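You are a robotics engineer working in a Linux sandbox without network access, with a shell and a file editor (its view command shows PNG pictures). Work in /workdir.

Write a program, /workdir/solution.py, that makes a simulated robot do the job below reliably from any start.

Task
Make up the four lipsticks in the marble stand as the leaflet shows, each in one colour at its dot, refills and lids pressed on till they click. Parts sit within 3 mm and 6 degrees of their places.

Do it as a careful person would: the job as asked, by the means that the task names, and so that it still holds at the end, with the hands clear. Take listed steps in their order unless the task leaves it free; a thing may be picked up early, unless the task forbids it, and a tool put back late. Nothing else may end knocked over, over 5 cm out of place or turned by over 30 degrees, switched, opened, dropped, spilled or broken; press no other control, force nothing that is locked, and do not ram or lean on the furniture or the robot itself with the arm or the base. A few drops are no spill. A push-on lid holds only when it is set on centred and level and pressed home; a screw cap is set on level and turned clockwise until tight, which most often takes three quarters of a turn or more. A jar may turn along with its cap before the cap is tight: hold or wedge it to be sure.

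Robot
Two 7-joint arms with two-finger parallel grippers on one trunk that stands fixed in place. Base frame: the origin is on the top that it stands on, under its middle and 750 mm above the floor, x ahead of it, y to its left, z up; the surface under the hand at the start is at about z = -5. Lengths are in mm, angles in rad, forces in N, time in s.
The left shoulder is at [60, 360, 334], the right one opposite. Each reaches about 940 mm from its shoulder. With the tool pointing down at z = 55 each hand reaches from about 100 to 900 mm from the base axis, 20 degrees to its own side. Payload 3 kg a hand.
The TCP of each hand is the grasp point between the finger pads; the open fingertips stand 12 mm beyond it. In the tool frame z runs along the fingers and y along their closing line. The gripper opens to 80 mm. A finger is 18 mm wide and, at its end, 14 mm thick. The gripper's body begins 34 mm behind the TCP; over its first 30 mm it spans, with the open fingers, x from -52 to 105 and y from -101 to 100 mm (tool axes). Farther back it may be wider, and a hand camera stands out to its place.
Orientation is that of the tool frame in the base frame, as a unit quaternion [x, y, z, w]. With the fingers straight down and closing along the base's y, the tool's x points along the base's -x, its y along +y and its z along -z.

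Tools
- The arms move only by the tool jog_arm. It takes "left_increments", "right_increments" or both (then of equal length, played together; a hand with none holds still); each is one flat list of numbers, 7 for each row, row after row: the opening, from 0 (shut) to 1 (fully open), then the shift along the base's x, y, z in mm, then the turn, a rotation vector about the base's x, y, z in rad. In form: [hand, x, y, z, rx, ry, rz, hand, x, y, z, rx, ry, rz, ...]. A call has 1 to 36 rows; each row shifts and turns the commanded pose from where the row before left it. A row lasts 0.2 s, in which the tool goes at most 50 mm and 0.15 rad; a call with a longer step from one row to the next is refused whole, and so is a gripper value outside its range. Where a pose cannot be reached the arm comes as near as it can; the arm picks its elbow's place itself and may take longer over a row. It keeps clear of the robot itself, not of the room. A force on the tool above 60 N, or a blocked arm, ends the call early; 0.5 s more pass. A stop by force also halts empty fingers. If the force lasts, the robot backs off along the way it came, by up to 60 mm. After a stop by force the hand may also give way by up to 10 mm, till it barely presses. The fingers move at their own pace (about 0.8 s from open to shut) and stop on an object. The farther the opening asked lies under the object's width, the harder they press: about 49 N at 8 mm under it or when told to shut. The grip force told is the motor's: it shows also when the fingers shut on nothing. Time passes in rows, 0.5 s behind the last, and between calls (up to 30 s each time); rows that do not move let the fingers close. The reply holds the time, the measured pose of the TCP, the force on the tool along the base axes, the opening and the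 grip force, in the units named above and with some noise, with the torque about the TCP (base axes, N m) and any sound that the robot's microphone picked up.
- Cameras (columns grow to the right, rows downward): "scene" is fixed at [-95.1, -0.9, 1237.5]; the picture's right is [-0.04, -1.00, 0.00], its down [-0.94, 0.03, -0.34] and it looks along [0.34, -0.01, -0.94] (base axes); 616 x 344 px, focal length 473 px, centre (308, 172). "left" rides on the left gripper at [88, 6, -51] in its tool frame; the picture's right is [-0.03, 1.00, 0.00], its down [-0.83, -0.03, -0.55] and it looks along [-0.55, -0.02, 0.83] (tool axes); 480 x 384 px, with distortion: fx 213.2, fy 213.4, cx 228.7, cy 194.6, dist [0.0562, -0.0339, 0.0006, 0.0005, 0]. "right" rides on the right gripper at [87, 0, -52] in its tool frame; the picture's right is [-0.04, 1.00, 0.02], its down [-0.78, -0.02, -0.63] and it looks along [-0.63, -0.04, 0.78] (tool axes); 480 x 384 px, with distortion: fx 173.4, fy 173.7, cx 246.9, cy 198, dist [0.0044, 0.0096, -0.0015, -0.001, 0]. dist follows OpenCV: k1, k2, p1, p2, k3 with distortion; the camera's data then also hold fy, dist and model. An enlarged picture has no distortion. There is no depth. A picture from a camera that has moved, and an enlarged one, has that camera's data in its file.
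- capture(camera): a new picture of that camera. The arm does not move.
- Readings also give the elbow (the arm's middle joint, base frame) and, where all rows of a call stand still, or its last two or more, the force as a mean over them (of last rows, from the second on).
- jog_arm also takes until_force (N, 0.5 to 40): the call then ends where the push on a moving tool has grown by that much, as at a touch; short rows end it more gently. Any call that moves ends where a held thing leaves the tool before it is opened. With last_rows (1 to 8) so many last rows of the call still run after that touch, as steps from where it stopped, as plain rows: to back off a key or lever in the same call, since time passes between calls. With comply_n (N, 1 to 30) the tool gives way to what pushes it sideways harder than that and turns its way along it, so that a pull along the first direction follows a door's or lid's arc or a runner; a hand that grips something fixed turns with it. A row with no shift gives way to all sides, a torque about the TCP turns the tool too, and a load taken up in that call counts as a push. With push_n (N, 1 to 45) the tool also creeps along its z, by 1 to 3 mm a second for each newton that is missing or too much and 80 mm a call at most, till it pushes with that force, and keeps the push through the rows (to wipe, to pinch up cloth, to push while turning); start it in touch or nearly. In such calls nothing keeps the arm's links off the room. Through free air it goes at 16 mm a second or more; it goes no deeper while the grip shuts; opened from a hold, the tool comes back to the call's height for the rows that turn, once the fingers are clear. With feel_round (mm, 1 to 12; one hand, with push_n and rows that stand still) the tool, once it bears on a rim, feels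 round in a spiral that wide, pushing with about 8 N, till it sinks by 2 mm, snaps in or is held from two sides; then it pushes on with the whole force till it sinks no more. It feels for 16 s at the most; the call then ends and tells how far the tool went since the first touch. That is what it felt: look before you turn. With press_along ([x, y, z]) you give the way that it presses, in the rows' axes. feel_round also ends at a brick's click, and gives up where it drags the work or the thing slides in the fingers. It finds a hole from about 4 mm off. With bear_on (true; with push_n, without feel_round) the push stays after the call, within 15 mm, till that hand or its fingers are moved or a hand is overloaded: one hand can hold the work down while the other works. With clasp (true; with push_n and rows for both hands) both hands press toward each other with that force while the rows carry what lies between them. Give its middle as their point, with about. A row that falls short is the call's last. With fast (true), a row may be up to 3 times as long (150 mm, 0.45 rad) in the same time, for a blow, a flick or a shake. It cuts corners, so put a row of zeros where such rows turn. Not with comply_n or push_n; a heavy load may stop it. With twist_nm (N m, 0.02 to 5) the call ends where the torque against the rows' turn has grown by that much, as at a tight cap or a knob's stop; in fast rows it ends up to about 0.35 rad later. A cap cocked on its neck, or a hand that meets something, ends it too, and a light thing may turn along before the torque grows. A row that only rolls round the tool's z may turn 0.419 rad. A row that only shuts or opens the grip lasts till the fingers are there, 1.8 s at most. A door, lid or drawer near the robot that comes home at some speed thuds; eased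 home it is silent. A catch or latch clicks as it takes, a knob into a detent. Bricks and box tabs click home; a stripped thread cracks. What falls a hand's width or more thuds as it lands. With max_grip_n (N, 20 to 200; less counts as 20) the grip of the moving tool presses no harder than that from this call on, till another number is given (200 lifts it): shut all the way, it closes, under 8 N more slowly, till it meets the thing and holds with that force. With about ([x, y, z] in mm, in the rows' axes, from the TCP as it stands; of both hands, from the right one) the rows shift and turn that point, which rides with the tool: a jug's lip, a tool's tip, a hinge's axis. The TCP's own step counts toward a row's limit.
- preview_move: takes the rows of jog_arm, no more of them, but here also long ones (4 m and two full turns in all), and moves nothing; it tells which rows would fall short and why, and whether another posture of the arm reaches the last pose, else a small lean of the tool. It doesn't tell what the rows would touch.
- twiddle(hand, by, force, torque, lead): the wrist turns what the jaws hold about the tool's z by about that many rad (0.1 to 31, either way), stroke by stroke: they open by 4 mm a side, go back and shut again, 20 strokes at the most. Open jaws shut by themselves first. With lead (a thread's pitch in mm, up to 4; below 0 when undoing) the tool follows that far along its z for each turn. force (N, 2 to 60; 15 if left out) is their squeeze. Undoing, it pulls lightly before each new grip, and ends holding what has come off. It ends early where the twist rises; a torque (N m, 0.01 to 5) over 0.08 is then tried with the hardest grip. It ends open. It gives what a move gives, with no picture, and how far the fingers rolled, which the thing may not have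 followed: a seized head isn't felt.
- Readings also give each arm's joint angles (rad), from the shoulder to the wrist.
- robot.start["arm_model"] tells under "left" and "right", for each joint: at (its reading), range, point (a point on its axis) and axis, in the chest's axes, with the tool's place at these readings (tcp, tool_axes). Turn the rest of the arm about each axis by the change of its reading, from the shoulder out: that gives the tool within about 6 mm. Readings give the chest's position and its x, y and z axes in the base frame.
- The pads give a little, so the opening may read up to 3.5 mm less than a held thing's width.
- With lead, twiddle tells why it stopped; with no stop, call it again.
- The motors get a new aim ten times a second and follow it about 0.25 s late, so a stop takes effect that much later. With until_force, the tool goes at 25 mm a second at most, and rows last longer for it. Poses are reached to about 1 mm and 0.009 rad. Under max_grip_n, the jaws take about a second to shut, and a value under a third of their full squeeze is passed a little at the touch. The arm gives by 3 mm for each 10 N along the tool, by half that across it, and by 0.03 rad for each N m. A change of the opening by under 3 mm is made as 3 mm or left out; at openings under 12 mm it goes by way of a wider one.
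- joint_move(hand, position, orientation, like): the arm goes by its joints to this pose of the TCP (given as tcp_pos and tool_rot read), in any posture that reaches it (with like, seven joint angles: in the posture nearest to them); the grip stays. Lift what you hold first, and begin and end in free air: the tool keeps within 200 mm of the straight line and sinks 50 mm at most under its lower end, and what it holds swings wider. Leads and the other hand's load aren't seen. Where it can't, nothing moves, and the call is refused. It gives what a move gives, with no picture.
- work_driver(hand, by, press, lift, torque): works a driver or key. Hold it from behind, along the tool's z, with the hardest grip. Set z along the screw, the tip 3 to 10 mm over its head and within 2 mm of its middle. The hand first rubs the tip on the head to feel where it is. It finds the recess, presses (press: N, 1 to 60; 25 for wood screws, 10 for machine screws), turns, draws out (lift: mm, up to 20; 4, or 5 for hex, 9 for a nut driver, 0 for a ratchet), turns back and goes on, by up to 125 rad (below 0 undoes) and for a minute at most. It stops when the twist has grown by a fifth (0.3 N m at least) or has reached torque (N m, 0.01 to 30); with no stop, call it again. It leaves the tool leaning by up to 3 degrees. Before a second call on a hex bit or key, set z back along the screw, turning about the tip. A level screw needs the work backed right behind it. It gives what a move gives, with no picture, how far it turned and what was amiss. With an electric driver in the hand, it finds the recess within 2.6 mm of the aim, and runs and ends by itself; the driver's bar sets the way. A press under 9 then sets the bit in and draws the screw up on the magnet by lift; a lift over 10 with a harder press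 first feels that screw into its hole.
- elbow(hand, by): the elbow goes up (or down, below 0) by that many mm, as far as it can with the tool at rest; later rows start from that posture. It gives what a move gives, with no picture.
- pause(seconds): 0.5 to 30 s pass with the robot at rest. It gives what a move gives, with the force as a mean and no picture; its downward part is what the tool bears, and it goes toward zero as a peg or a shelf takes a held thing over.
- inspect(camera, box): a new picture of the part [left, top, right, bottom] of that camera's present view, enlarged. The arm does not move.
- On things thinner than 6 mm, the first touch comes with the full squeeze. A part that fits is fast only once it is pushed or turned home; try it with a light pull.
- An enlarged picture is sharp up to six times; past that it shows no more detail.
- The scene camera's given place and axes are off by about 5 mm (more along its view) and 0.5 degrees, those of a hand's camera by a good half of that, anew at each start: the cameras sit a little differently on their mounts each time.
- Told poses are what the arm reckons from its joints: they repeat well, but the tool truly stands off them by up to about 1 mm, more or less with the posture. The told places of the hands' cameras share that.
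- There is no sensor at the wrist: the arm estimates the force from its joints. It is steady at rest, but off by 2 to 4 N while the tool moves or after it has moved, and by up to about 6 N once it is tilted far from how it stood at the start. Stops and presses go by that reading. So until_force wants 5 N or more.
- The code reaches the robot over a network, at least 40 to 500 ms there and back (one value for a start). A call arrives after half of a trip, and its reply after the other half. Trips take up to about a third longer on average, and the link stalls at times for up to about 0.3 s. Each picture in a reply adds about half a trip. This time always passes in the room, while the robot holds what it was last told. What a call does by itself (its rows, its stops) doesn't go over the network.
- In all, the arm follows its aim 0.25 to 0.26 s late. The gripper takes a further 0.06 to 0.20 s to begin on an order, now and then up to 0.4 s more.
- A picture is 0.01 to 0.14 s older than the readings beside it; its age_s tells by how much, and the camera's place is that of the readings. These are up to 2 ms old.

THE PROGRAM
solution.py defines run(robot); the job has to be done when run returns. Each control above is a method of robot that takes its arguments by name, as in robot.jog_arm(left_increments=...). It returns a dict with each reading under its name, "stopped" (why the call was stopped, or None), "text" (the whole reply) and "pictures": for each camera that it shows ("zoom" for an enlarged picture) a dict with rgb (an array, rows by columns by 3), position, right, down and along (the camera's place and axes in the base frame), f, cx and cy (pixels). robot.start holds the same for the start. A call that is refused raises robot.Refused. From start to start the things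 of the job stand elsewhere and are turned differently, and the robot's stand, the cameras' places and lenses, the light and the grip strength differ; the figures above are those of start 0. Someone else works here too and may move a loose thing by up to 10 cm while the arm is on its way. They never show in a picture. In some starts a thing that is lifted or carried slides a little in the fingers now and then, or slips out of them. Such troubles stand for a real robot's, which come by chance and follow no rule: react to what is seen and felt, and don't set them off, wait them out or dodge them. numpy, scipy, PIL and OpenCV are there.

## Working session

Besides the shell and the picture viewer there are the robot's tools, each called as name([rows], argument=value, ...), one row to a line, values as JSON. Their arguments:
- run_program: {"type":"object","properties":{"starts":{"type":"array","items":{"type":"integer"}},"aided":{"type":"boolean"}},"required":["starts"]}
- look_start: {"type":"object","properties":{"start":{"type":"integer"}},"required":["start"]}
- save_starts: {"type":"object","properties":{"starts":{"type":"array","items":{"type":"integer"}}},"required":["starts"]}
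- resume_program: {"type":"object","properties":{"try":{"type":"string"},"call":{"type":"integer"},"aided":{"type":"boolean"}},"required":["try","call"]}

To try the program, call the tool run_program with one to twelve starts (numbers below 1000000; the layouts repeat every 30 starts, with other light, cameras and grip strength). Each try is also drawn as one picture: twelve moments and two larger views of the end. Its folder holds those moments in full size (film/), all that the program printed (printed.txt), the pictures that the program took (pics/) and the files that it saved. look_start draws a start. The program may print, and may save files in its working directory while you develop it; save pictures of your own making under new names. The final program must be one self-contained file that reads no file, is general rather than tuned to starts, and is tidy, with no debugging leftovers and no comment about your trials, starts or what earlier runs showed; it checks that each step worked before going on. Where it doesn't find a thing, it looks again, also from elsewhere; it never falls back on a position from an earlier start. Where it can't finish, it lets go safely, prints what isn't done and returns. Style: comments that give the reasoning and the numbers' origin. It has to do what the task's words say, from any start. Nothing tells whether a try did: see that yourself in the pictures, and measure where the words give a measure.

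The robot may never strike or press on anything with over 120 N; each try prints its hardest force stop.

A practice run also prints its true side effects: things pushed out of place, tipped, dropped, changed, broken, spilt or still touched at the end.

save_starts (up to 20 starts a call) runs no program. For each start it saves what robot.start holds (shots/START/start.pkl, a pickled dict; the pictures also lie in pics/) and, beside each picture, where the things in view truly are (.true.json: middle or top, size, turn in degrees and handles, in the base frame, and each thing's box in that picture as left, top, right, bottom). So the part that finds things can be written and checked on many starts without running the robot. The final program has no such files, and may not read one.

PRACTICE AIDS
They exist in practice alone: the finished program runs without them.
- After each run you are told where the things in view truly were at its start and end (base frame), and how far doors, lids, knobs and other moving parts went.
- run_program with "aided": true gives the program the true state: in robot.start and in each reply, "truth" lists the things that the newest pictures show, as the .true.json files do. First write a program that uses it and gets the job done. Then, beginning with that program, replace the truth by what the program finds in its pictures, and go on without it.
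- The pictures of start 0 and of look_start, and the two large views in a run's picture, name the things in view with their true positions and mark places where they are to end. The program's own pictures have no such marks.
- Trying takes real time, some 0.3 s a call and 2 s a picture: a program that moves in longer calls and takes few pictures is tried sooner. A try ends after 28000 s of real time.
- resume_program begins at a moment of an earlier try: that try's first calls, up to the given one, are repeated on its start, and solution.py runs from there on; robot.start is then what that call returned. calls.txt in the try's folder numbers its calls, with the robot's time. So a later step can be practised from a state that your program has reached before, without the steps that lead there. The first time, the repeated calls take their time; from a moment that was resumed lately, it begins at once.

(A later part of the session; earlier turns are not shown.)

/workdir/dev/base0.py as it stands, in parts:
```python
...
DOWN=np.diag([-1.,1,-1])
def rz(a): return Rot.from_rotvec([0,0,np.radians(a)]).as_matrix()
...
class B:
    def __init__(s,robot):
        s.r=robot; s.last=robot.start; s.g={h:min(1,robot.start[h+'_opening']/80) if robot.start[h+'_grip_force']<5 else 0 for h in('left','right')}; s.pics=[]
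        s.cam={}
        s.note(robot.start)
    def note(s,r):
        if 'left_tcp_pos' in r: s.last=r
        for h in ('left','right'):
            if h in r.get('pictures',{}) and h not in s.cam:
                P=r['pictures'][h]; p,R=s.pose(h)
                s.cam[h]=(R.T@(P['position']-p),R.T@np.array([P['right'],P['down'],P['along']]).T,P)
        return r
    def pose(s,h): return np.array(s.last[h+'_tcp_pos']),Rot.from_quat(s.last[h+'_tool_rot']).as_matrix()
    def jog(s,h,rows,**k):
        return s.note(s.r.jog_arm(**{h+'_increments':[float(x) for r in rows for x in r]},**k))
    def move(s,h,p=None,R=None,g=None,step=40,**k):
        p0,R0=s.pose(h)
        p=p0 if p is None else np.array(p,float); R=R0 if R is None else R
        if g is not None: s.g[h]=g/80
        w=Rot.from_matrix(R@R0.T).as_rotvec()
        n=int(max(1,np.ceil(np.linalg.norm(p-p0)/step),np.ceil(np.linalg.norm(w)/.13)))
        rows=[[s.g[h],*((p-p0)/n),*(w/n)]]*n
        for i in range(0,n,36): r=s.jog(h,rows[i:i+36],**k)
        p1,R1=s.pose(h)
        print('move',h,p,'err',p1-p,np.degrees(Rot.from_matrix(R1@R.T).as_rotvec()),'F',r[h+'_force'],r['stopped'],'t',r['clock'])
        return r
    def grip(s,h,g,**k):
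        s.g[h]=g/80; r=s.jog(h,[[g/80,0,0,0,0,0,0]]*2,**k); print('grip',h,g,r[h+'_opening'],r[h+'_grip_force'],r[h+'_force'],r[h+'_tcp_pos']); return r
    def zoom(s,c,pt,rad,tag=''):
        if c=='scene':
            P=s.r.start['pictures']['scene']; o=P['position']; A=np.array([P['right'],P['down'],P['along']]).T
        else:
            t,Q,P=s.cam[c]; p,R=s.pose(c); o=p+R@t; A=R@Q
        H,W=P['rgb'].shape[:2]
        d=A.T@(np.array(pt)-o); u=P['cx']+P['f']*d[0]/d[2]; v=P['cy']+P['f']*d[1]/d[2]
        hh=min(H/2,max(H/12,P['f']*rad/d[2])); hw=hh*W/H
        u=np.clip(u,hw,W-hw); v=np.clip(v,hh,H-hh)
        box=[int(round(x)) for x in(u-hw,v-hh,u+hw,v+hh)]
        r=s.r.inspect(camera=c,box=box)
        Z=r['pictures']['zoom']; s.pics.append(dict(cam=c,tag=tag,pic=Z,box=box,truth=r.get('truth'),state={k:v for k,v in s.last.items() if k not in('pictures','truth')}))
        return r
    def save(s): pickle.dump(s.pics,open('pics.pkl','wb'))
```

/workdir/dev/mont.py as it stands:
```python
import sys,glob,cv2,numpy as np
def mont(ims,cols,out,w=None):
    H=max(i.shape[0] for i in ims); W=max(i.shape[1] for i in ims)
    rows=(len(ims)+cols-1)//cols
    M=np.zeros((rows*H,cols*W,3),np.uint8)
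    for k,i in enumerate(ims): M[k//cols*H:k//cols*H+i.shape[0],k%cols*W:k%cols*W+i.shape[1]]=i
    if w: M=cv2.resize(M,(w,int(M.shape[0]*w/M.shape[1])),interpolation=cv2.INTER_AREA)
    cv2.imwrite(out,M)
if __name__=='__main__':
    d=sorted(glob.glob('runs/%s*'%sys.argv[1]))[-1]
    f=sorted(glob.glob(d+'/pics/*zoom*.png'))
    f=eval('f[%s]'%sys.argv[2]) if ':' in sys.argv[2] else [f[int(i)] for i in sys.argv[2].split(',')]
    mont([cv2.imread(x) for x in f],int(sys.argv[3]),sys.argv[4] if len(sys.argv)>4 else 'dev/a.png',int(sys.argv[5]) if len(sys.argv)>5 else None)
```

```bash
cd /workdir; cut -c1-330 runs/007_start0/printed.txt; python3 dev/mont.py 007 0:6 3 dev/a.png 1200; tail -2 runs/007_start0/calls.txt
```

```text
move right [ 450. -250.  330.] err [-0.1  0.  -0.7] [ 0.11 -0.23  0.  ] F [0.9, -0.6, -1.0] None t 1.9
move left [354. 224. 150.] err [0.2 0.6 0.4] [ 0.   -0.11  0.  ] F [-0.3, 0.8, -0.2] None t 4.0
    [354.6, 224.5, 150.5] [-0.1, 0.6, -0.1] 45.1 None []
    [354.6, 224.5, 150.5] [-0.4, 0.4, 0.1] 45.1 None []
    [354.6, 224.5, 150.5] [-0.4, 0.5, 0.0] 45.1 None []
    [355.1, 224.3, 150.0] [-1.3, 0.7, -0.1] 45.1 None []
    [355.1, 224.3, 149.9] [-1.1, 0.7, -0.1] 45.1 None []
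    [355.1, 224.3, 149.9] [-1.3, 0.8, -0.2] 45.1 None []
    [355.1, 224.3, 150.0] [-1.4, 0.5, -0.3] 45.1 None []
    [355.1, 224.3, 150.0] [-1.2, 0.5, -0.1] 45.1 None []
    [355.1, 224.3, 149.9] [-1.3, 0.8, -0.2] 45.1 None []
    [355.1, 224.3, 149.9] [-1.1, 0.8, -0.1] 45.1 None []
    [354.4, 224.4, 149.7] [-1.4, 1.2, 0.1] 45.1 None []
    [354.4, 224.4, 149.7] [-1.1, 1.0, 0.0] 45.1 None []
    [354.4, 224.4, 149.7] [-1.3, 1.0, 0.0] 45.1 None []
move left [354. 224.  60.] err [-0.1 -0.7  0.4] [0.23 0.11 0.  ] F [-0.6, 1.0, 0.1] None t 24.9
move left [354. 224.  28.] err [ 0.1  0.1 -0.3] [-0.34  0.    0.  ] F [1.1, 1.0, -1.0] None t 25.9
grip left 0 20.7 48.5 [0.8, 1.1, -0.6] [354.3, 224.1, 27.5]
move left [354. 224.  80.] err [-0.6  0.7 -0.1] [0. 0. 0.] F [1.2, 1.1, 0.3] None t 29.1
move left [302.09  30.82  80.  ] err [-0.29 -0.42 -0.1 ] [ 0.11 -0.11  0.  ] F [1.3, 0.1, 0.3] None t 31.7
move left [302.09  30.82  55.  ] err [ 0.41 -0.12  0.4 ] [ 0.   -0.11  0.  ] F [-0.2, 1.5, 0.9] None t 32.8
    [302.6, 30.8, 53.7] [-0.1, 1.3, -0.2] 20.7 None []
    [302.6, 30.9, 51.6] [1.1, 1.1, 0.2] 20.7 None []
    [302.6, 30.8, 49.6] [0.1, 0.7, 1.0] 20.7 None []
    [302.5, 30.7, 47.3] [-0.5, 1.0, 0.6] 20.7 None []
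    [302.6, 30.7, 45.4] [0.3, 1.2, 0.3] 20.7 None []
    [302.6, 30.9, 43.4] [-0.1, 1.5, -0.1] 20.7 None []
    [302.5, 30.9, 41.2] [-0.3, 0.7, -0.3] 20.7 None []
    [302.6, 31.0, 39.1] [0.6, 0.5, -0.3] 20.7 None []
    [302.6, 30.8, 37.3] [-1.0, 1.0, -0.1] 20.7 None []
    [302.6, 30.7, 35.2] [-0.2, 0.9, -0.2] 20.7 None []
    [302.8, 30.6, 35.2] [-1.1, 2.1, 6.0] 20.7 None []
    [302.8, 30.4, 35.2] [0.0, 3.8, 12.3] 20.7 None []
    [302.8, 30.3, 35.1] [-0.8, 5.4, 19.1] 20.7 None []
    [302.9, 30.2, 35.1] [-1.9, 4.9, 26.0] 20.7 None []
grip left 40 39.6 0.1 [0.7, 1.9, 0.5] [303.0, 30.2, 35.0]
move left [302.09  30.82  90.  ] err [-0.19  0.58 -7.5 ] [0.23 0.23 0.  ] F [1.6, 0.5, -0.3] None t 57.7
[{'name': 'lipstick case', 'centre': [303.0, 30.0, 20.0], 'size': [22.0, 22.0, 34.0], 'yaw': -46.0, 'tilt': 0, 'foot_top_z': [3.0, 37.0]}, {'name': 'lipstick case', 'centre': [416.0, 150.0, 12.0], 'size': [22.0, 22.0, 34.0], 'yaw': 28.0, 'tilt': 0, 'foot_top_z': [-5.0, 29.0]}, {'name': 'lipstick case', 'centre': [310.0, 134.0, 1
move left [423. -17.  90.] err [-0.1  0.2 -0.3] [ 0.   -0.23 -0.11] F [-0.8, 0.7, -0.6] None t 60.1
move left [423. -17.  33.] err [-0.3  0.1  0.1] [0.11 0.   0.  ] F [-0.5, 1.0, 0.3] None t 61.5
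grip left 0 15.2 49.5 [-0.8, 1.2, 0.1] [422.7, -16.8, 33.1]
move left [423. -17.  95.] err [-0.3  0.  -0.9] [0. 0. 0.] F [-0.9, -0.5, -0.7] None t 65.5
move left [302.09  30.82  95.  ] err [-0.29  0.58  0.5 ] [0. 0. 0.] F [0.0, -0.2, 1.6] None t 67.7
move left [302.09  30.82  72.  ] err [ 0.01 -0.32  0.4 ] [ 0.   -0.11  0.  ] F [0.1, 1.6, 1.2] None t 68.8
    [302.1, 30.2, 70.3] [0.3, 1.8, 0.3] 15.2 None []
    [302.4, 30.2, 69.3] [0.3, 1.2, 0.4] 15.2 None []
    [302.5, 30.4, 67.7] [-0.6, 0.9, 1.0] 15.2 None []
    [302.5, 30.3, 66.1] [-0.5, 0.4, 0.4] 15.2 None []
    [302.4, 30.5, 64.8] [0.4, 1.5, 0.4] 15.2 None []
    [302.7, 30.9, 63.1] [0.3, 1.9, 1.0] 15.2 None []
    [302.7, 30.6, 61.7] [-0.3, 2.2, 0.1] 15.2 None []
    [302.1, 30.5, 59.9] [-0.9, 2.0, 0.6] 15.2 None []
    [302.4, 30.5, 58.9] [-0.5, 1.8, 0.6] 15.2 None []
    [302.2, 30.6, 56.8] [-0.4, 1.7, 0.2] 15.2 None []
    [302.5, 30.5, 55.8] [-0.1, 1.1, 0.4] 15.2 None []
    [302.6, 30.5, 54.9] [-0.4, 1.9, 3.4] 15.2 None []
    [302.6, 30.3, 53.9] [-1.0, 1.2, 3.8] 15.2 None ['heard: snap']
    [302.6, 30.0, 53.8] [-0.2, 1.7, 9.9] 15.2 None []
    [302.9, 29.8, 53.7] [-2.2, 3.0, 13.2] 15.2 None []
    [302.7, 29.8, 53.6] [-1.3, 3.6, 16.4] 15.2 None []
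    [302.7, 29.7, 53.5] [-2.4, 5.3, 23.1] 15.2 None []
    [302.8, 29.9, 53.5] [-2.4, 3.8, 26.1] 15.2 None []
    [302.9, 29.9, 53.4] [-3.9, 5.9, 32.5] 15.2 None []
    [302.9, 29.6, 53.4] [-4.0, 8.2, 36.6] 15.2 None []
    [303.0, 29.8, 53.3] [-5.1, 7.5, 42.7] 15.2 None []
move left [303.   29.8  55.3] err [ 0.   0.  -1.9] [0. 0. 0.] F [-3.9, 6.4, 36.1] None t 101.5
grip left 35 35.2 0.0 [-0.1, 0.5, -0.7] [303.0, 30.0, 53.3]
move left [302.09  30.82 110.  ] err [ -0.99   0.78 -10.5 ] [-0.23  0.46  0.23] F [0.1, 2.5, -1.2] None t 104.7
[{'name': 'lipstick refill', 'centre': [303.0, 30.0, 48.0], 'size': [17.0, 17.0, 54.0], 'yaw': -28.0, 'tilt': 0, 'foot_top_z': [22.0, 75.0]}, {'name': 'lipstick refill', 'centre': [471.0, -130.0, 3.0], 'size': [17.0, 17.0, 54.0], 'yaw': -4.0, 'tilt': 90, 'foot_top_z': [-5.0, 12.0]}, {'name': 'lipstick refill', 'centre': [423.0, 
move left [330. 250. 250.] err [-0.8 -0.3 -0.4] [-0.34 -0.11 -0.23] F [0.0, 1.9, -0.4] None t 107.6
                                                                                                                                                                                                                                                                                                                                          
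73 105.0 s inspect
74 107.6 s jog_arm
```

View /workdir/dev/a.png

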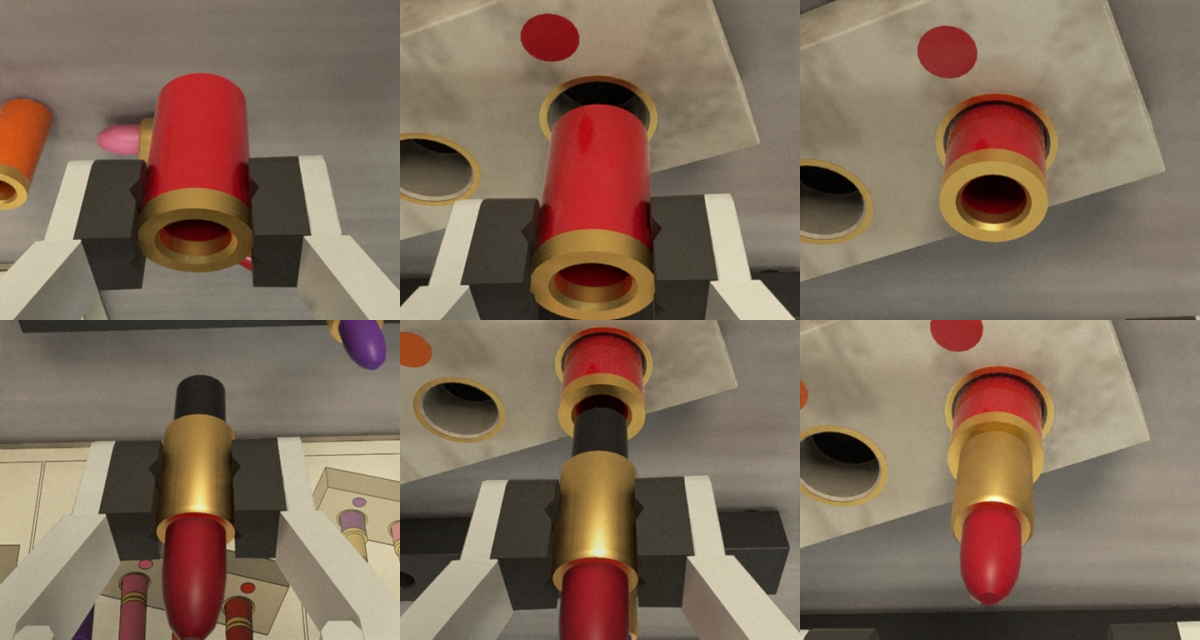

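```bash
cd /workdir
python3 - <<'E'
import re
s=open('dev/base0.py').read()
s=s.replace("        s.cam={}\n","        s.cam={}; s.cmd={h:s.pose(h) for h in ('left','right')}\n")
s=s.replace("    def jog(s,h,rows,**k):\n","    def jog(s,h,rows,**k):\n        for r in rows: s.cmd[h]=(s.cmd[h][0]+r[1:4],Rot.from_rotvec(r[4:]).as_matrix()@s.cmd[h][1])\n")
s=s.replace("        p0,R0=s.pose(h)\n","        p0,R0=s.cmd[h]\n")
s=s.replace("r['stopped'],'t',r['clock'])","r['stopped'],np.array(r[h+'_joint angles']),extra(r))")
s+='''
def extra(r): return [l for l in r['text'].split('\\n') if not l.startswith(('left_','right_','left joints','right joints','chest','clock'))]
def frame(z,x):
    z=np.array(z,float); z/=np.linalg.norm(z); x=np.array(x,float); x=x-z*(x@z); x/=np.linalg.norm(x); return np.array([x,np.cross(z,x),z]).T
Z=lambda z:np.array([0,0,z])
'''
open('dev/base0.py','w').write(s)
E
cat > dev/e4.py <<'E'
def run(robot):
    b=B(robot)
    ex=np.array([.358,-.934,0]); ey=np.array([.934,.358,0]); hole=np.array([303,30,0])
    def show(r,h): print('   ',r[h+'_tcp_pos'],r[h+'_force'],r[h+'_opening'],r['stopped'],extra(r))
    def steps(h,d,n):
        for i in range(n):
            r=b.jog(h,[[b.g[h],*d,0,0,0]]+[[b.g[h],0,0,0,0,0,0]]*2); show(r,h)
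            if abs(r[h+'_force'][2])>30: break
    A,Bh='left','right'
    d=np.array([np.cos(np.radians(39)),np.sin(np.radians(39)),0]); c=np.array([496,242,6.]); bot=c+d*22.5
    R=frame([0,0,-1],-d)   # camera toward the top end
    b.move(A,[440,260,150],R,g=40)
    R=frame([0,0,-1],d)
    b.move(A,[440,260,150],rz(-100)@b.cmd[A][1]); 
    g=bot-d*8+Z(3)
    b.move(A,g+Z(100),R); b.move(A,g,R); b.grip(A,0); b.move(A,g+Z(150),R)
    H=np.array([330,0,190.]); RA=frame([0,-1,-1],[0,1,-1])
    b.move(A,H,RA); b.zoom(A,H-RA[:,0]*15,35)
    D=RA[:,0]; botw=H+RA[:,2]*3+D*8
    RB=frame(D,[-1,0,0]); gB=botw-D*(45-10)
    b.move(Bh,gB-D*70,RB,g=36); b.move(Bh,gB-D*30,RB); b.zoom(Bh,gB,35); b.move(Bh,gB,RB,step=10); b.zoom(A,H-RA[:,0]*15,55); b.zoom(Bh,gB,55); b.zoom('scene',gB,150)
    b.grip(Bh,0); b.grip(A,40); b.move(A,H-RA[:,2]*60,RA); b.zoom(Bh,gB+D*12,35)
    b.move(A,[400,300,330],DOWN)
    b.move(Bh,hole+Z(130),DOWN); b.zoom(Bh,hole+Z(90),50)
    b.move(Bh,hole+Z(97),DOWN); b.zoom(Bh,hole+Z(70),40)
    steps(Bh,[0,0,-3],7);steps(Bh,[0,0,-1.5],14)
    b.move(Bh,b.pose(Bh)[0]); b.grip(Bh,40); b.move(Bh,hole+Z(120)); r=b.zoom(Bh,hole+Z(50),45); print([t for t in r['truth'] if abs(t['centre'][0]-303)<5])
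    b.save()
    print(' '*1500)
E
cat dev/base0.py dev/e4.py > solution.py
```

```text
(no output)
```

resume_program(try="007_start0", call=74, aided=true)

```text
start 0: the program crashed; ended at 124 s after 7 calls; force stops 0; side effects: red lid is still touched; picture: runs/008_start0/film.png
truly, at the start (base frame, mm): lipstick stand middle [320.0, -38.0, 6.0], turned -69.0 degrees; lipstick case middle [354.0, 224.0, 12.0], turned -46.0 degrees; lipstick case middle [416.0, 150.0, 12.0], turned 28.0 degrees; lipstick case middle [310.0, 134.0, 12.0], turned 16.0 degrees; lipstick case middle [352.0, -266.0, 12.0], turned 116.0 degrees; lipstick refill middle [423.0, -17.0, 28.0], turned -28.0 degrees; lipstick lid middle [496.0, 242.0, 6.0], turned 39.0 degrees; lipstick refill middle [471.0, -130.0, 3.0], turned -4.0 degrees; lipstick lid middle [428.0, -193.0, 6.0], turned -85.0 degrees; lipstick refill middle [423.0, 207.0, 3.0], turned 86.0 degrees; lipstick lid middle [247.0, -169.0, 6.0], turned 52.0 degrees; lipstick refill middle [423.0, 31.0, 28.0], turned -125.0 degrees; lipstick lid middle [286.0, -307.0, 6.0], turned 98.0 degrees; leaflet middle [620.0, -41.0, 119.0], turned -90.0 degrees; refill rack middle [423.0, 7.0, 5.0], turned -90.0 degrees
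truly, at the end (base frame, mm): lipstick stand middle [321.0, -38.0, 6.0], turned -70.0 degrees; lipstick case middle [303.0, 30.0, 20.0], turned -46.0 degrees; lipstick case middle [416.0, 150.0, 12.0], turned 28.0 degrees; lipstick case middle [310.0, 134.0, 12.0], turned 16.0 degrees; lipstick case middle [352.0, -266.0, 12.0], turned 116.0 degrees; lipstick refill middle [303.0, 30.0, 48.0], turned -28.0 degrees; lipstick lid middle [330.0, -12.0, 198.0], turned 90.0 degrees; lipstick refill middle [471.0, -130.0, 3.0], turned -4.0 degrees; lipstick lid middle [428.0, -193.0, 6.0], turned -85.0 degrees; lipstick refill middle [423.0, 207.0, 3.0], turned 86.0 degrees; lipstick lid middle [247.0, -169.0, 6.0], turned 52.0 degrees; lipstick refill middle [423.0, 31.0, 28.0], turned -125.0 degrees; lipstick lid middle [286.0, -307.0, 6.0], turned 98.0 degrees; refill rack middle [423.0, 7.0, 5.0], turned -90.0 degrees; leaflet middle [620.0, -41.0, 119.0], turned -90.0 degrees
move left [440. 260. 150.] err [ 0.4 -0.2 -0.3] [0.14 0.29 0.26] F [-0.2, 1.3, 1.2] None [-0.41 -0.12  0.7   2.74  0.16  0.5   0.83] []
move left [440. 260. 150.] err [ 0.5  0.  -0.5] [ 0.24 -0.27  0.07] F [-0.2, 1.4, 0.0] None [-0.21 -0.11  0.49  2.75  0.1   0.49 -0.87] []
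move left [507.27 251.13 109.  ] err [ 0.13 -0.23  0.5 ] [-0.18 -0.18  0.26] F [-0.9, 2.3, 0.9] None [-0.34  0.21  0.54  2.53 -0.24  0.44 -2.04] []
move left [507.27 251.13   9.  ] err [0.43 0.07 0.5 ] [-0.18 -0.18  0.26] F [-0.8, 1.8, 0.5] None [-0.14  0.51  0.27  2.44 -0.56  0.24 -1.8 ] []
grip left 0 20.5 49.1 [-0.5, 1.8, 0.6] [507.7, 251.2, 9.7]
move left [507.27 251.13 159.  ] err [-0.37 -0.13  1.1 ] [-0.18 -0.18  0.26] F [-1.0, 0.8, -0.8] None [-0.43  0.05  0.66  2.53 -0.05  0.56 -2.18] []
move left [330.   0. 190.] err [-0.2 -0.1  0.6] [-0.    0.11  0.48] F [0.3, 0.7, -1.3] None [ 0.03 -0.16  0.86  2.68  1.79  0.57 -2.26] []
Traceback (most recent call last):
  File "solution.py", line 73, in run
    b.move(A,H,RA); b.zoom(A,H-RA[:,0]*15,35)
                    ~~~~~~^^^^^^^^^^^^^^^^^^^
  File "solution.py", line 41, in zoom
    t,Q,P=s.cam[c]; p,R=s.pose(c); o=p+R@t; A=R@Q
          ~~~~~^^^
KeyError: 'left'
```

```bash
cd /workdir; cut -c1-400 runs/008*/printed.txt; python3 dev/mont.py 008 0:9 3 dev/a.png 1300
```

```text
move left [440. 260. 150.] err [ 0.4 -0.2 -0.3] [0.14 0.29 0.26] F [-0.2, 1.3, 1.2] None [-0.41 -0.12  0.7   2.74  0.16  0.5   0.83] []
move left [440. 260. 150.] err [ 0.5  0.  -0.5] [ 0.24 -0.27  0.07] F [-0.2, 1.4, 0.0] None [-0.21 -0.11  0.49  2.75  0.1   0.49 -0.87] []
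move left [507.27 251.13 109.  ] err [ 0.13 -0.23  0.5 ] [-0.18 -0.18  0.26] F [-0.9, 2.3, 0.9] None [-0.34  0.21  0.54  2.53 -0.24  0.44 -2.04] []
move left [507.27 251.13   9.  ] err [0.43 0.07 0.5 ] [-0.18 -0.18  0.26] F [-0.8, 1.8, 0.5] None [-0.14  0.51  0.27  2.44 -0.56  0.24 -1.8 ] []
grip left 0 20.5 49.1 [-0.5, 1.8, 0.6] [507.7, 251.2, 9.7]
move left [507.27 251.13 159.  ] err [-0.37 -0.13  1.1 ] [-0.18 -0.18  0.26] F [-1.0, 0.8, -0.8] None [-0.43  0.05  0.66  2.53 -0.05  0.56 -2.18] []
move left [330.   0. 190.] err [-0.2 -0.1  0.6] [-0.    0.11  0.48] F [0.3, 0.7, -1.3] None [ 0.03 -0.16  0.86  2.68  1.79  0.57 -2.26] []
Traceback (most recent call last):
  File "solution.py", line 73, in run
    b.move(A,H,RA); b.zoom(A,H-RA[:,0]*15,35)
                    ~~~~~~^^^^^^^^^^^^^^^^^^^
  File "solution.py", line 41, in zoom
    t,Q,P=s.cam[c]; p,R=s.pose(c); o=p+R@t; A=R@Q
          ~~~~~^^^
KeyError: 'left'Traceback (most recent call last):
  File "/workdir/dev/mont.py", line 13, in <module>
    mont([cv2.imread(x) for x in f],int(sys.argv[3]),sys.argv[4] if len(sys.argv)>4 else 'dev/a.png',int(sys.argv[5]) if len(sys.argv)>5 else None)
    ~~~~^^^^^^^^^^^^^^^^^^^^^^^^^^^^^^^^^^^^^^^^^^^^^^^^^^^^^^^^^^^^^^^^^^^^^^^^^^^^^^^^^^^^^^^^^^^^^^^^^^^^^^^^^^^^^^^^^^^^^^^^^^^^^^^^^^^^^^^^^^^
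  File "/workdir/dev/mont.py", line 3, in mont
    H=max(i.shape[0] for i in ims); W=max(i.shape[1] for i in ims)
ValueError: max() iterable argument is empty
```

View /workdir/dev/a.png

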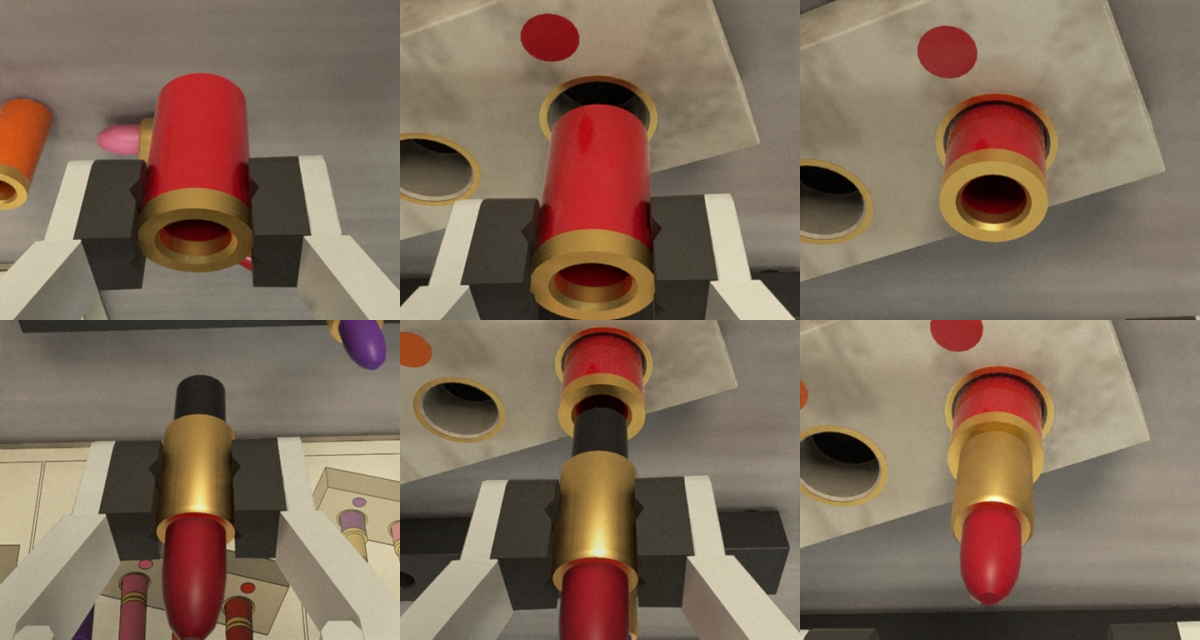

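```bash
cd /workdir; python3 - <<'E'
s=open('dev/base0.py').read()
s=s.replace("        s.note(robot.start)\n","        for c in ('left','right'): s.note(robot.capture(camera=c))\n        s.scene=robot.capture(camera='scene')['pictures']['scene']\n").replace("P=s.r.start['pictures']['scene']","P=s.scene")
open('dev/base0.py','w').write(s)
E
cat dev/base0.py dev/e4.py > solution.py
```

```text
(no output)
```

resume_program(try="007_start0", call=74, aided=true)

```text
start 0: the program ran to its end; ended at 178 s after 49 calls; force stops 0; side effects: none; picture: runs/009_start0/film.png
truly, at the start (base frame, mm): lipstick stand middle [320.0, -38.0, 6.0], turned -69.0 degrees; lipstick case middle [354.0, 224.0, 12.0], turned -46.0 degrees; lipstick case middle [416.0, 150.0, 12.0], turned 28.0 degrees; lipstick case middle [310.0, 134.0, 12.0], turned 16.0 degrees; lipstick case middle [352.0, -266.0, 12.0], turned 116.0 degrees; lipstick refill middle [423.0, -17.0, 28.0], turned -28.0 degrees; lipstick lid middle [496.0, 242.0, 6.0], turned 39.0 degrees; lipstick refill middle [471.0, -130.0, 3.0], turned -4.0 degrees; lipstick lid middle [428.0, -193.0, 6.0], turned -85.0 degrees; lipstick refill middle [423.0, 207.0, 3.0], turned 86.0 degrees; lipstick lid middle [247.0, -169.0, 6.0], turned 52.0 degrees; lipstick refill middle [423.0, 31.0, 28.0], turned -125.0 degrees; lipstick lid middle [286.0, -307.0, 6.0], turned 98.0 degrees; leaflet middle [620.0, -41.0, 119.0], turned -90.0 degrees; refill rack middle [423.0, 7.0, 5.0], turned -90.0 degrees
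truly, at the end (base frame, mm): lipstick stand middle [321.0, -38.0, 6.0], turned -70.0 degrees; lipstick case middle [303.0, 31.0, 20.0], turned -46.0 degrees; lipstick case middle [416.0, 150.0, 12.0], turned 28.0 degrees; lipstick case middle [310.0, 134.0, 12.0], turned 16.0 degrees; lipstick case middle [352.0, -266.0, 12.0], turned 116.0 degrees; lipstick refill middle [303.0, 31.0, 48.0], turned -28.0 degrees; lipstick lid middle [303.0, 31.0, 59.0], turned 90.0 degrees; lipstick refill middle [471.0, -130.0, 3.0], turned -4.0 degrees; lipstick lid middle [428.0, -193.0, 6.0], turned -85.0 degrees; lipstick refill middle [423.0, 207.0, 3.0], turned 86.0 degrees; lipstick lid middle [247.0, -169.0, 6.0], turned 52.0 degrees; lipstick refill middle [423.0, 31.0, 28.0], turned -125.0 degrees; lipstick lid middle [286.0, -307.0, 6.0], turned 98.0 degrees; refill rack middle [423.0, 7.0, 5.0], turned -90.0 degrees; leaflet middle [620.0, -41.0, 119.0], turned -90.0 degrees
] 21.6 None []
    [303.6, 30.9, 72.3] [-3.3, -3.0, 20.8] 21.6 None []
    [303.7, 31.1, 72.3] [-2.2, -3.7, 23.1] 21.6 None []
    [304.0, 31.3, 72.3] [-3.9, -4.7, 26.2] 21.6 None []
    [304.0, 31.5, 72.2] [-3.4, -6.2, 31.0] 21.6 None []
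move right [304.   31.5  72.2] err [-0.1 -0.3  0.4] [ 0.11  0.23 -0.  ] F [-0.4, -0.3, 2.1] None [ 0.95  0.28  0.06  2.52 -0.04  0.34  1.04] []
grip right 40 39.8 0.0 [0.0, 0.4, 0.6] [303.9, 31.2, 72.6]
move right [303.  30. 120.] err [ 0.1 -0.3  0.8] [ 0.11  0.23 -0.11] F [1.6, 0.4, -0.6] None [ 0.94  0.14  0.07  2.54 -0.01  0.46  1.02] []
[{'name': 'lipstick case', 'centre': [303.0, 31.0, 20.0], 'size': [22.0, 22.0, 34.0], 'yaw': -46.0, 'tilt': 0, 'foot_top_z': [3.0, 37.0]}, {'name': 'lipstick refill', 'centre': [303.0, 31.0, 48.0], 'size': [17.0, 17.0, 54.0], 'yaw': -28.0, 'tilt': 0, 'foot_top_z': [22.0, 75.0]}, {'name': 'lipstick lid', 'centre': [303.0, 31.0, 59.0], 'size': [22.0, 22.0, 45.0], 'yaw': 90.0, 'tilt': 0, 'foot_top_z': [37.0, 82.0]}]
```

```bash
cd /workdir; cut -c1-400 runs/009*/printed.txt | tail -n +8; python3 dev/mont.py 009 0:9 3 dev/a.png 1300
```

```text
move right [330.   -70.71 256.47] err [ 0.4   0.51 -0.07] [-0.23 -0.02 -0.26] F [2.5, 0.5, 1.3] None [ 0.84 -0.47 -0.11  2.87  1.28  0.53 -0.36] []
move right [330.   -42.43 228.18] err [0.1  0.33 0.32] [-0.23  0.04 -0.11] F [3.1, 1.3, 1.2] None [ 0.91 -0.31 -0.1   2.8   1.49  0.48 -0.52] []
move right [330.   -21.21 206.97] err [-0.4   0.51  0.73] [-0.23  0.04 -0.11] F [2.7, 0.2, 1.3] None [ 0.94 -0.2  -0.08  2.74  1.64  0.46 -0.63] []
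grip right 0 21.6 49.1 [2.9, -0.6, 1.3] [329.6, -21.1, 207.7]
grip left 40 40.2 0.0 [-0.6, 0.4, -1.1] [329.5, 0.2, 190.6]
move left [330.    42.43 232.43] err [-0.3  -0.33  0.17] [ 0.36 -0.13  0.75] F [0.0, -0.5, 1.1] None [ 0.04 -0.45  0.74  2.8   1.63  0.78 -2.08] []
move left [400. 300. 330.] err [0.1 0.4 0.8] [0.46 0.11 0.69] F [0.2, 0.5, 0.1] None [-0.65 -0.86  0.73  2.64  0.55  1.26 -0.3 ] []
move right [303.  30. 130.] err [ 0.2 -0.1  0.4] [0.   0.23 0.  ] F [0.8, 1.1, -0.5] None [ 0.95  0.12  0.06  2.54 -0.01  0.49  1.02] []
move right [303.  30.  97.] err [ 0.2 -0.1  0.7] [0.23 0.23 0.  ] F [0.2, 1.1, -0.8] None [ 0.95  0.21  0.06  2.53 -0.02  0.4   1.03] []
    [303.3, 29.7, 94.8] [-0.1, 1.3, -0.8] 21.6 None []
    [302.9, 29.6, 91.9] [0.0, 0.3, -0.6] 21.6 None []
    [302.8, 29.7, 88.9] [0.0, 0.3, -0.6] 21.6 None []
    [303.0, 29.9, 86.2] [0.1, 0.7, -0.3] 21.6 None []
    [303.0, 29.7, 82.5] [0.0, 0.8, -0.3] 21.6 None []
    [302.9, 29.7, 80.0] [0.1, 0.9, -0.3] 21.6 None []
    [302.8, 29.8, 76.8] [0.2, 0.4, 0.2] 21.6 None []
    [302.9, 29.9, 75.1] [0.4, 0.6, -0.2] 21.6 None []
    [302.9, 30.1, 73.7] [0.5, 0.7, 0.6] 21.6 None []
    [303.0, 30.4, 73.6] [0.4, 0.5, 2.9] 21.6 None []
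    [303.1, 30.4, 72.6] [-0.5, -0.6, 5.9] 21.6 None ['heard: snap']
    [303.2, 30.7, 72.5] [-1.1, -1.3, 8.5] 21.6 None []
    [303.3, 30.6, 72.5] [-1.7, -1.1, 13.1] 21.6 None []
    [303.4, 30.7, 72.4] [-2.3, -1.5, 15.7] 21.6 None []
    [303.6, 30.9, 72.3] [-3.3, -3.0, 20.8] 21.6 None []
    [303.7, 31.1, 72.3] [-2.2, -3.7, 23.1] 21.6 None []
    [304.0, 31.3, 72.3] [-3.9, -4.7, 26.2] 21.6 None []
    [304.0, 31.5, 72.2] [-3.4, -6.2, 31.0] 21.6 None []
move right [304.   31.5  72.2] err [-0.1 -0.3  0.4] [ 0.11  0.23 -0.  ] F [-0.4, -0.3, 2.1] None [ 0.95  0.28  0.06  2.52 -0.04  0.34  1.04] []
grip right 40 39.8 0.0 [0.0, 0.4, 0.6] [303.9, 31.2, 72.6]
move right [303.  30. 120.] err [ 0.1 -0.3  0.8] [ 0.11  0.23 -0.11] F [1.6, 0.4, -0.6] None [ 0.94  0.14  0.07  2.54 -0.01  0.46  1.02] []
[{'name': 'lipstick case', 'centre': [303.0, 31.0, 20.0], 'size': [22.0, 22.0, 34.0], 'yaw': -46.0, 'tilt': 0, 'foot_top_z': [3.0, 37.0]}, {'name': 'lipstick refill', 'centre': [303.0, 31.0, 48.0], 'size': [17.0, 17.0, 54.0], 'yaw': -28.0, 'tilt': 0, 'foot_top_z': [22.0, 75.0]}, {'name': 'lipstick lid', 'centre': [303.0, 31.0, 59.0], 'size': [22.0, 22.0, 45.0], 'yaw': 90.0, 'tilt': 0, 'foot_top_z'
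                                                                                                                                                                                                                                                                                                                                                                                                                
```

View /workdir/dev/a.png

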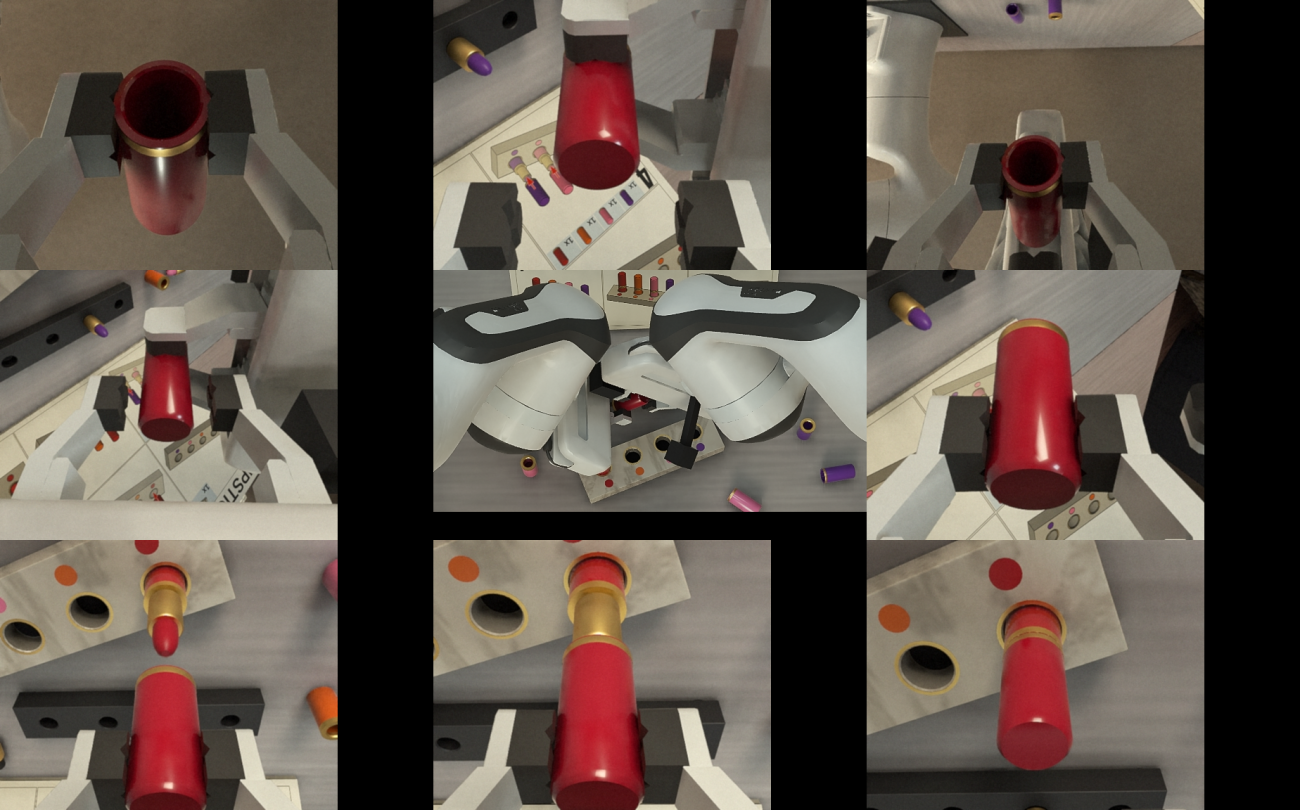

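```bash
cd /workdir
cat > dev/e5.py <<'E'
def run(robot):
    b=B(robot)
    hole=np.array([319.3,-13.3,0])
    def show(r,h): print('   ',r[h+'_tcp_pos'],r[h+'_force'],r[h+'_opening'],r['stopped'],extra(r))
    def tol(h,z0,z1):
        for dx in (1.5,2.5,3.5,-1.5,-2.5,-3.5):
            b.jog(h,[[b.g[h],*(hole+[dx,0,z0]-b.cmd[h][0]),0,0,0]]); p=b.pose(h)[0]
            r=b.jog(h,[[b.g[h],0,0,(z1-z0)/6,0,0,0]]*6+[[b.g[h],0,0,0,0,0,0]]*2); print(dx,p-hole,end=''); show(r,h)
            b.jog(h,[[b.g[h],0,0,(z0-z1)/2,0,0,0]]*2)
    A,Bh='left','right'
    b.move(Bh,[400,-280,300])
    b.move(A,[416,150,80],DOWN,g=40); b.move(A,[416,150,28]); b.grip(A,0); b.move(A,[416,150,130]); b.move(A,hole+Z(130),rz(20)@DOWN); b.move(A,hole+Z(130),rz(-70)@DOWN); b.move(A,hole+Z(55))
    tol(A,53,43); b.move(A,hole+Z(53)); b.move(A,hole+Z(35)); b.grip(A,35); b.move(A,hole+Z(130))
    b.move(A,[423,207,130],rz(-4)@DOWN,g=70); b.move(A,[423,207,9]); b.grip(A,0,max_grip_n=20); b.move(A,[423,207,40]); b.zoom(A,[423,207,35],45)
    b.move(A,[400,207,40],rz(86)@DOWN);  b.move(A,[400,207,9]); b.grip(A,70); b.move(A,[400,207,50]); r=b.zoom(A,[400,207,5],45); t=[t for t in r['truth'] if 'k refill' in t['name'] and t['centre'][1]>150]; print(t)
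    # bullet now points to +x; grip the stem with the camera toward the bullet
    c=np.array(t[0]['centre']); d=np.array([-1.,0,0]); lean=np.radians(20)
    R=frame(-d*np.sin(lean)-Z(np.cos(lean)),-d); g=c+d*23.5-R[:,2]*7.5
    b.move(A,[400,207,60],rz(0)@DOWN,g=30);b.move(A,[400,207,60],rz(-100)@DOWN)
    b.move(A,g+Z(50),R); b.move(A,g,R); b.grip(A,0,max_grip_n=200); b.move(A,g+Z(170),R); b.zoom(A,g+Z(170),45)
    dl=R.T@d; bl=R.T@(c+d*27-g)
    H=np.array([350,0,190.]); a=np.radians(55); RA=frame([0,-np.sin(a),-np.cos(a)],[0,-1,1])
    b.move(A,[400,150,190],rz(-100)@DOWN)
    b.move(A,H,RA); b.zoom(A,H+RA[:,0]*15,45)
    D=RA@dl; botw=H+RA@bl
    RB=frame(D,[-1,0,0]); gB=botw-D*(19+12)
    b.move(Bh,gB-D*70,RB,g=32); b.move(Bh,gB-D*40,RB); b.zoom(Bh,gB,35); b.move(Bh,gB,RB,step=10); b.zoom(A,H+RA[:,0]*15,55); b.zoom(Bh,gB,55); b.zoom('scene',gB,150)
    b.grip(Bh,0); b.grip(A,35); b.move(A,H-RA[:,2]*30+D*30,RA); b.zoom(Bh,gB+D*5,35)
    b.move(A,[400,300,330],DOWN)
    b.move(Bh,hole+Z(140),rz(110)@DOWN); b.move(Bh,hole+Z(72)); b.zoom(Bh,hole+Z(60),40)
    tol(Bh,71,61); b.move(Bh,hole+Z(71)); b.move(Bh,hole+Z(47),step=3); b.move(Bh,hole+Z(54)); b.move(Bh,hole+Z(58)); b.zoom(Bh,hole+Z(45),40);b.move(Bh,hole+Z(54)); b.grip(Bh,32); b.move(Bh,hole+Z(140))
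    b.save()
    print(' '*1500)
E
cat dev/base0.py dev/e5.py > solution.py
```

```text
(no output)
```

resume_program(try="009_start0", call=123, aided=true)

```text
start 0: the program ran to its end; ended at 339 s after 94 calls; force stops 0; side effects: none; picture: runs/010_start0/film.png
truly, at the start (base frame, mm): lipstick stand middle [320.0, -38.0, 6.0], turned -69.0 degrees; lipstick case middle [354.0, 224.0, 12.0], turned -46.0 degrees; lipstick case middle [416.0, 150.0, 12.0], turned 28.0 degrees; lipstick case middle [310.0, 134.0, 12.0], turned 16.0 degrees; lipstick case middle [352.0, -266.0, 12.0], turned 116.0 degrees; lipstick refill middle [423.0, -17.0, 28.0], turned -28.0 degrees; lipstick lid middle [496.0, 242.0, 6.0], turned 39.0 degrees; lipstick refill middle [471.0, -130.0, 3.0], turned -4.0 degrees; lipstick lid middle [428.0, -193.0, 6.0], turned -85.0 degrees; lipstick refill middle [423.0, 207.0, 3.0], turned 86.0 degrees; lipstick lid middle [247.0, -169.0, 6.0], turned 52.0 degrees; lipstick refill middle [423.0, 31.0, 28.0], turned -125.0 degrees; lipstick lid middle [286.0, -307.0, 6.0], turned 98.0 degrees; leaflet middle [620.0, -41.0, 119.0], turned -90.0 degrees; refill rack middle [423.0, 7.0, 5.0], turned -90.0 degrees
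truly, at the end (base frame, mm): lipstick stand middle [321.0, -39.0, 6.0], turned -69.0 degrees; lipstick case middle [303.0, 31.0, 20.0], turned -46.0 degrees; lipstick case middle [319.0, -13.0, 20.0], turned -37.0 degrees; lipstick case middle [310.0, 134.0, 12.0], turned 16.0 degrees; lipstick case middle [352.0, -266.0, 12.0], turned 116.0 degrees; lipstick lid middle [303.0, 31.0, 59.0], turned 90.0 degrees; lipstick refill middle [471.0, -130.0, 3.0], turned -4.0 degrees; lipstick lid middle [428.0, -193.0, 6.0], turned -85.0 degrees; lipstick refill middle [174.0, -56.0, 3.0], turned 20.0 degrees; lipstick lid middle [247.0, -169.0, 6.0], turned 52.0 degrees; lipstick refill middle [423.0, 31.0, 28.0], turned -125.0 degrees; lipstick lid middle [286.0, -307.0, 6.0], turned 98.0 degrees; refill rack middle [423.0, 7.0, 5.0], turned -90.0 degrees; leaflet middle [620.0, -41.0, 119.0], turned -90.0 degrees
[]
-3.5 [-2.   0.4 72. ]    [317.2, -12.5, 71.6] [3.4, -3.9, 32.2] 15.4 None []
move right [319.3 -13.3  71. ] err [-0.5  0.3  1.1] [0.17 0.44 0.11] F [-2.9, -0.6, 5.8] None [ 2.69 -0.79 -1.94  2.5  -1.24  0.77 -0.16] []
move right [319.3 -13.3  47. ] err [-3.1  8.4 18.5] [ 0.41 -0.01  0.36] F [-5.7, 11.5, 52.1] None [ 2.71 -0.85 -1.94  2.48 -1.31  0.81 -0.12] []
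move right [319.3 -13.3  54. ] err [-2.8  7.9 12. ] [ 0.92 -0.08  0.36] F [-5.6, 13.3, 34.8] None [ 2.71 -0.86 -1.94  2.48 -1.32  0.8  -0.12] []
move right [319.3 -13.3  58. ] err [-1.2  4.9  7.7] [ 0.67 -0.05  0.36] F [-4.4, 8.7, 24.1] None [ 2.7  -0.85 -1.94  2.48 -1.32  0.81 -0.13] []
move right [319.3 -13.3  54. ] err [-1.4  4.9 11.5] [ 0.54 -0.23  0.36] F [-3.7, 7.6, 33.1] None [ 2.7  -0.85 -1.94  2.48 -1.32  0.81 -0.12] []
grip right 32 32.4 0.1 [0.5, 0.6, 1.1] [318.7, -8.5, 67.4]
move right [319.3 -13.3 140. ] err [-0.4  0.2 -0.8] [0.07 0.09 0.36] F [-0.7, 1.8, -0.5] None [ 2.49 -0.79 -1.66  2.53 -1.1   0.91 -0.24] []
```

```bash
cd /workdir; tail -3 runs/009*/calls.txt; cut -c1-250 runs/010*/printed.txt | sed 's/err \[[^]]*\] \[[^]]*\] F/F/' | grep -v '^move.*None.*\[\]$'; python3 dev/mont.py 010 0:12 4 dev/a.png 1500
```

```text
121 175.9 s jog_arm
122 177.3 s jog_arm
123 177.7 s inspect
grip left 0 20.2 50.1 [0.9, 1.4, 0.2] [415.5, 150.1, 28.4]
1.5 [ 1.5 -0.1 53.2]    [319.7, -14.4, 49.3] [-8.6, 3.5, 20.8] 20.2 None []
2.5 [ 2.3 -0.1 52.9]    [321.9, -13.7, 51.0] [-5.5, 7.4, 26.1] 20.2 None []
3.5 [ 3.8  0.6 52.7]    [323.9, -13.8, 50.7] [-3.2, 6.1, 23.7] 20.2 None []
-1.5 [-0.8  0.2 52.3]    [318.2, -13.0, 42.7] [0.1, 1.7, -0.3] 20.2 None []
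-2.5 [-2.3  0.3 52.3]    [316.9, -13.4, 41.9] [0.5, 2.3, -1.1] 20.2 None []
-3.5 [-3.5  0.4 52.5]    [316.5, -13.4, 42.2] [0.7, 2.2, 1.4] 20.2 None []
grip left 35 34.5 0.1 [-0.5, 0.3, 0.6] [319.4, -12.7, 33.4]
grip left 0 53.1 17.9 [0.5, 1.0, 0.1] [423.5, 207.4, 8.3]
grip left 70 70.2 0.0 [-0.6, -0.2, 0.5] [400.0, 207.1, 8.4]
[{'name': 'lipstick refill', 'centre': [400.0, 210.0, 3.0], 'size': [17.0, 17.0, 54.0], 'yaw': 86.0, 'tilt': 90, 'foot_top_z': [-7.0, 14.0]}]
grip left 0 11.3 48.9 [-0.5, 3.2, 3.6] [372.6, 209.9, 9.5]
grip right 0 15.6 49.8 [0.8, -42.0, 5.9] [350.4, -31.0, 201.5]
grip left 35 35.2 0.0 [2.2, 3.0, 0.3] [349.2, 4.5, 186.5]
move left [400. 300. 330.] F [-0.5, 0.7, -0.7] None [ 2.21 -0.62 -1.83  2.33 -2.85 -0.57 -1.94] ['left hand out of reach, approached as far as the arm can: row 4 (row 4: joint 5, 6 at its end (1 is at
1.5 [ 1.1  0.1 72.2]    [320.4, -12.3, 71.8] [-1.2, -5.9, 30.0] 15.4 None []
2.5 [ 1.9  0.2 72.2]    [321.0, -12.5, 71.6] [-3.3, -4.3, 32.3] 15.4 None []
3.5 [ 3.   0.1 72.4]    [322.2, -12.2, 71.9] [-2.0, -5.0, 32.8] 15.4 None []
-1.5 [-1.  -0.3 72.4]    [318.3, -12.4, 71.7] [1.9, -6.1, 32.4] 15.4 None []
-2.5 [-1.3  0.1 72. ]    [318.3, -12.6, 71.6] [1.5, -4.6, 32.1] 15.4 None []
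-3.5 [-2.   0.4 72. ]    [317.2, -12.5, 71.6] [3.4, -3.9, 32.2] 15.4 None []
grip right 32 32.4 0.1 [0.5, 0.6, 1.1] [318.7, -8.5, 67.4]
                                                                                                                                                                                                                                                          
```

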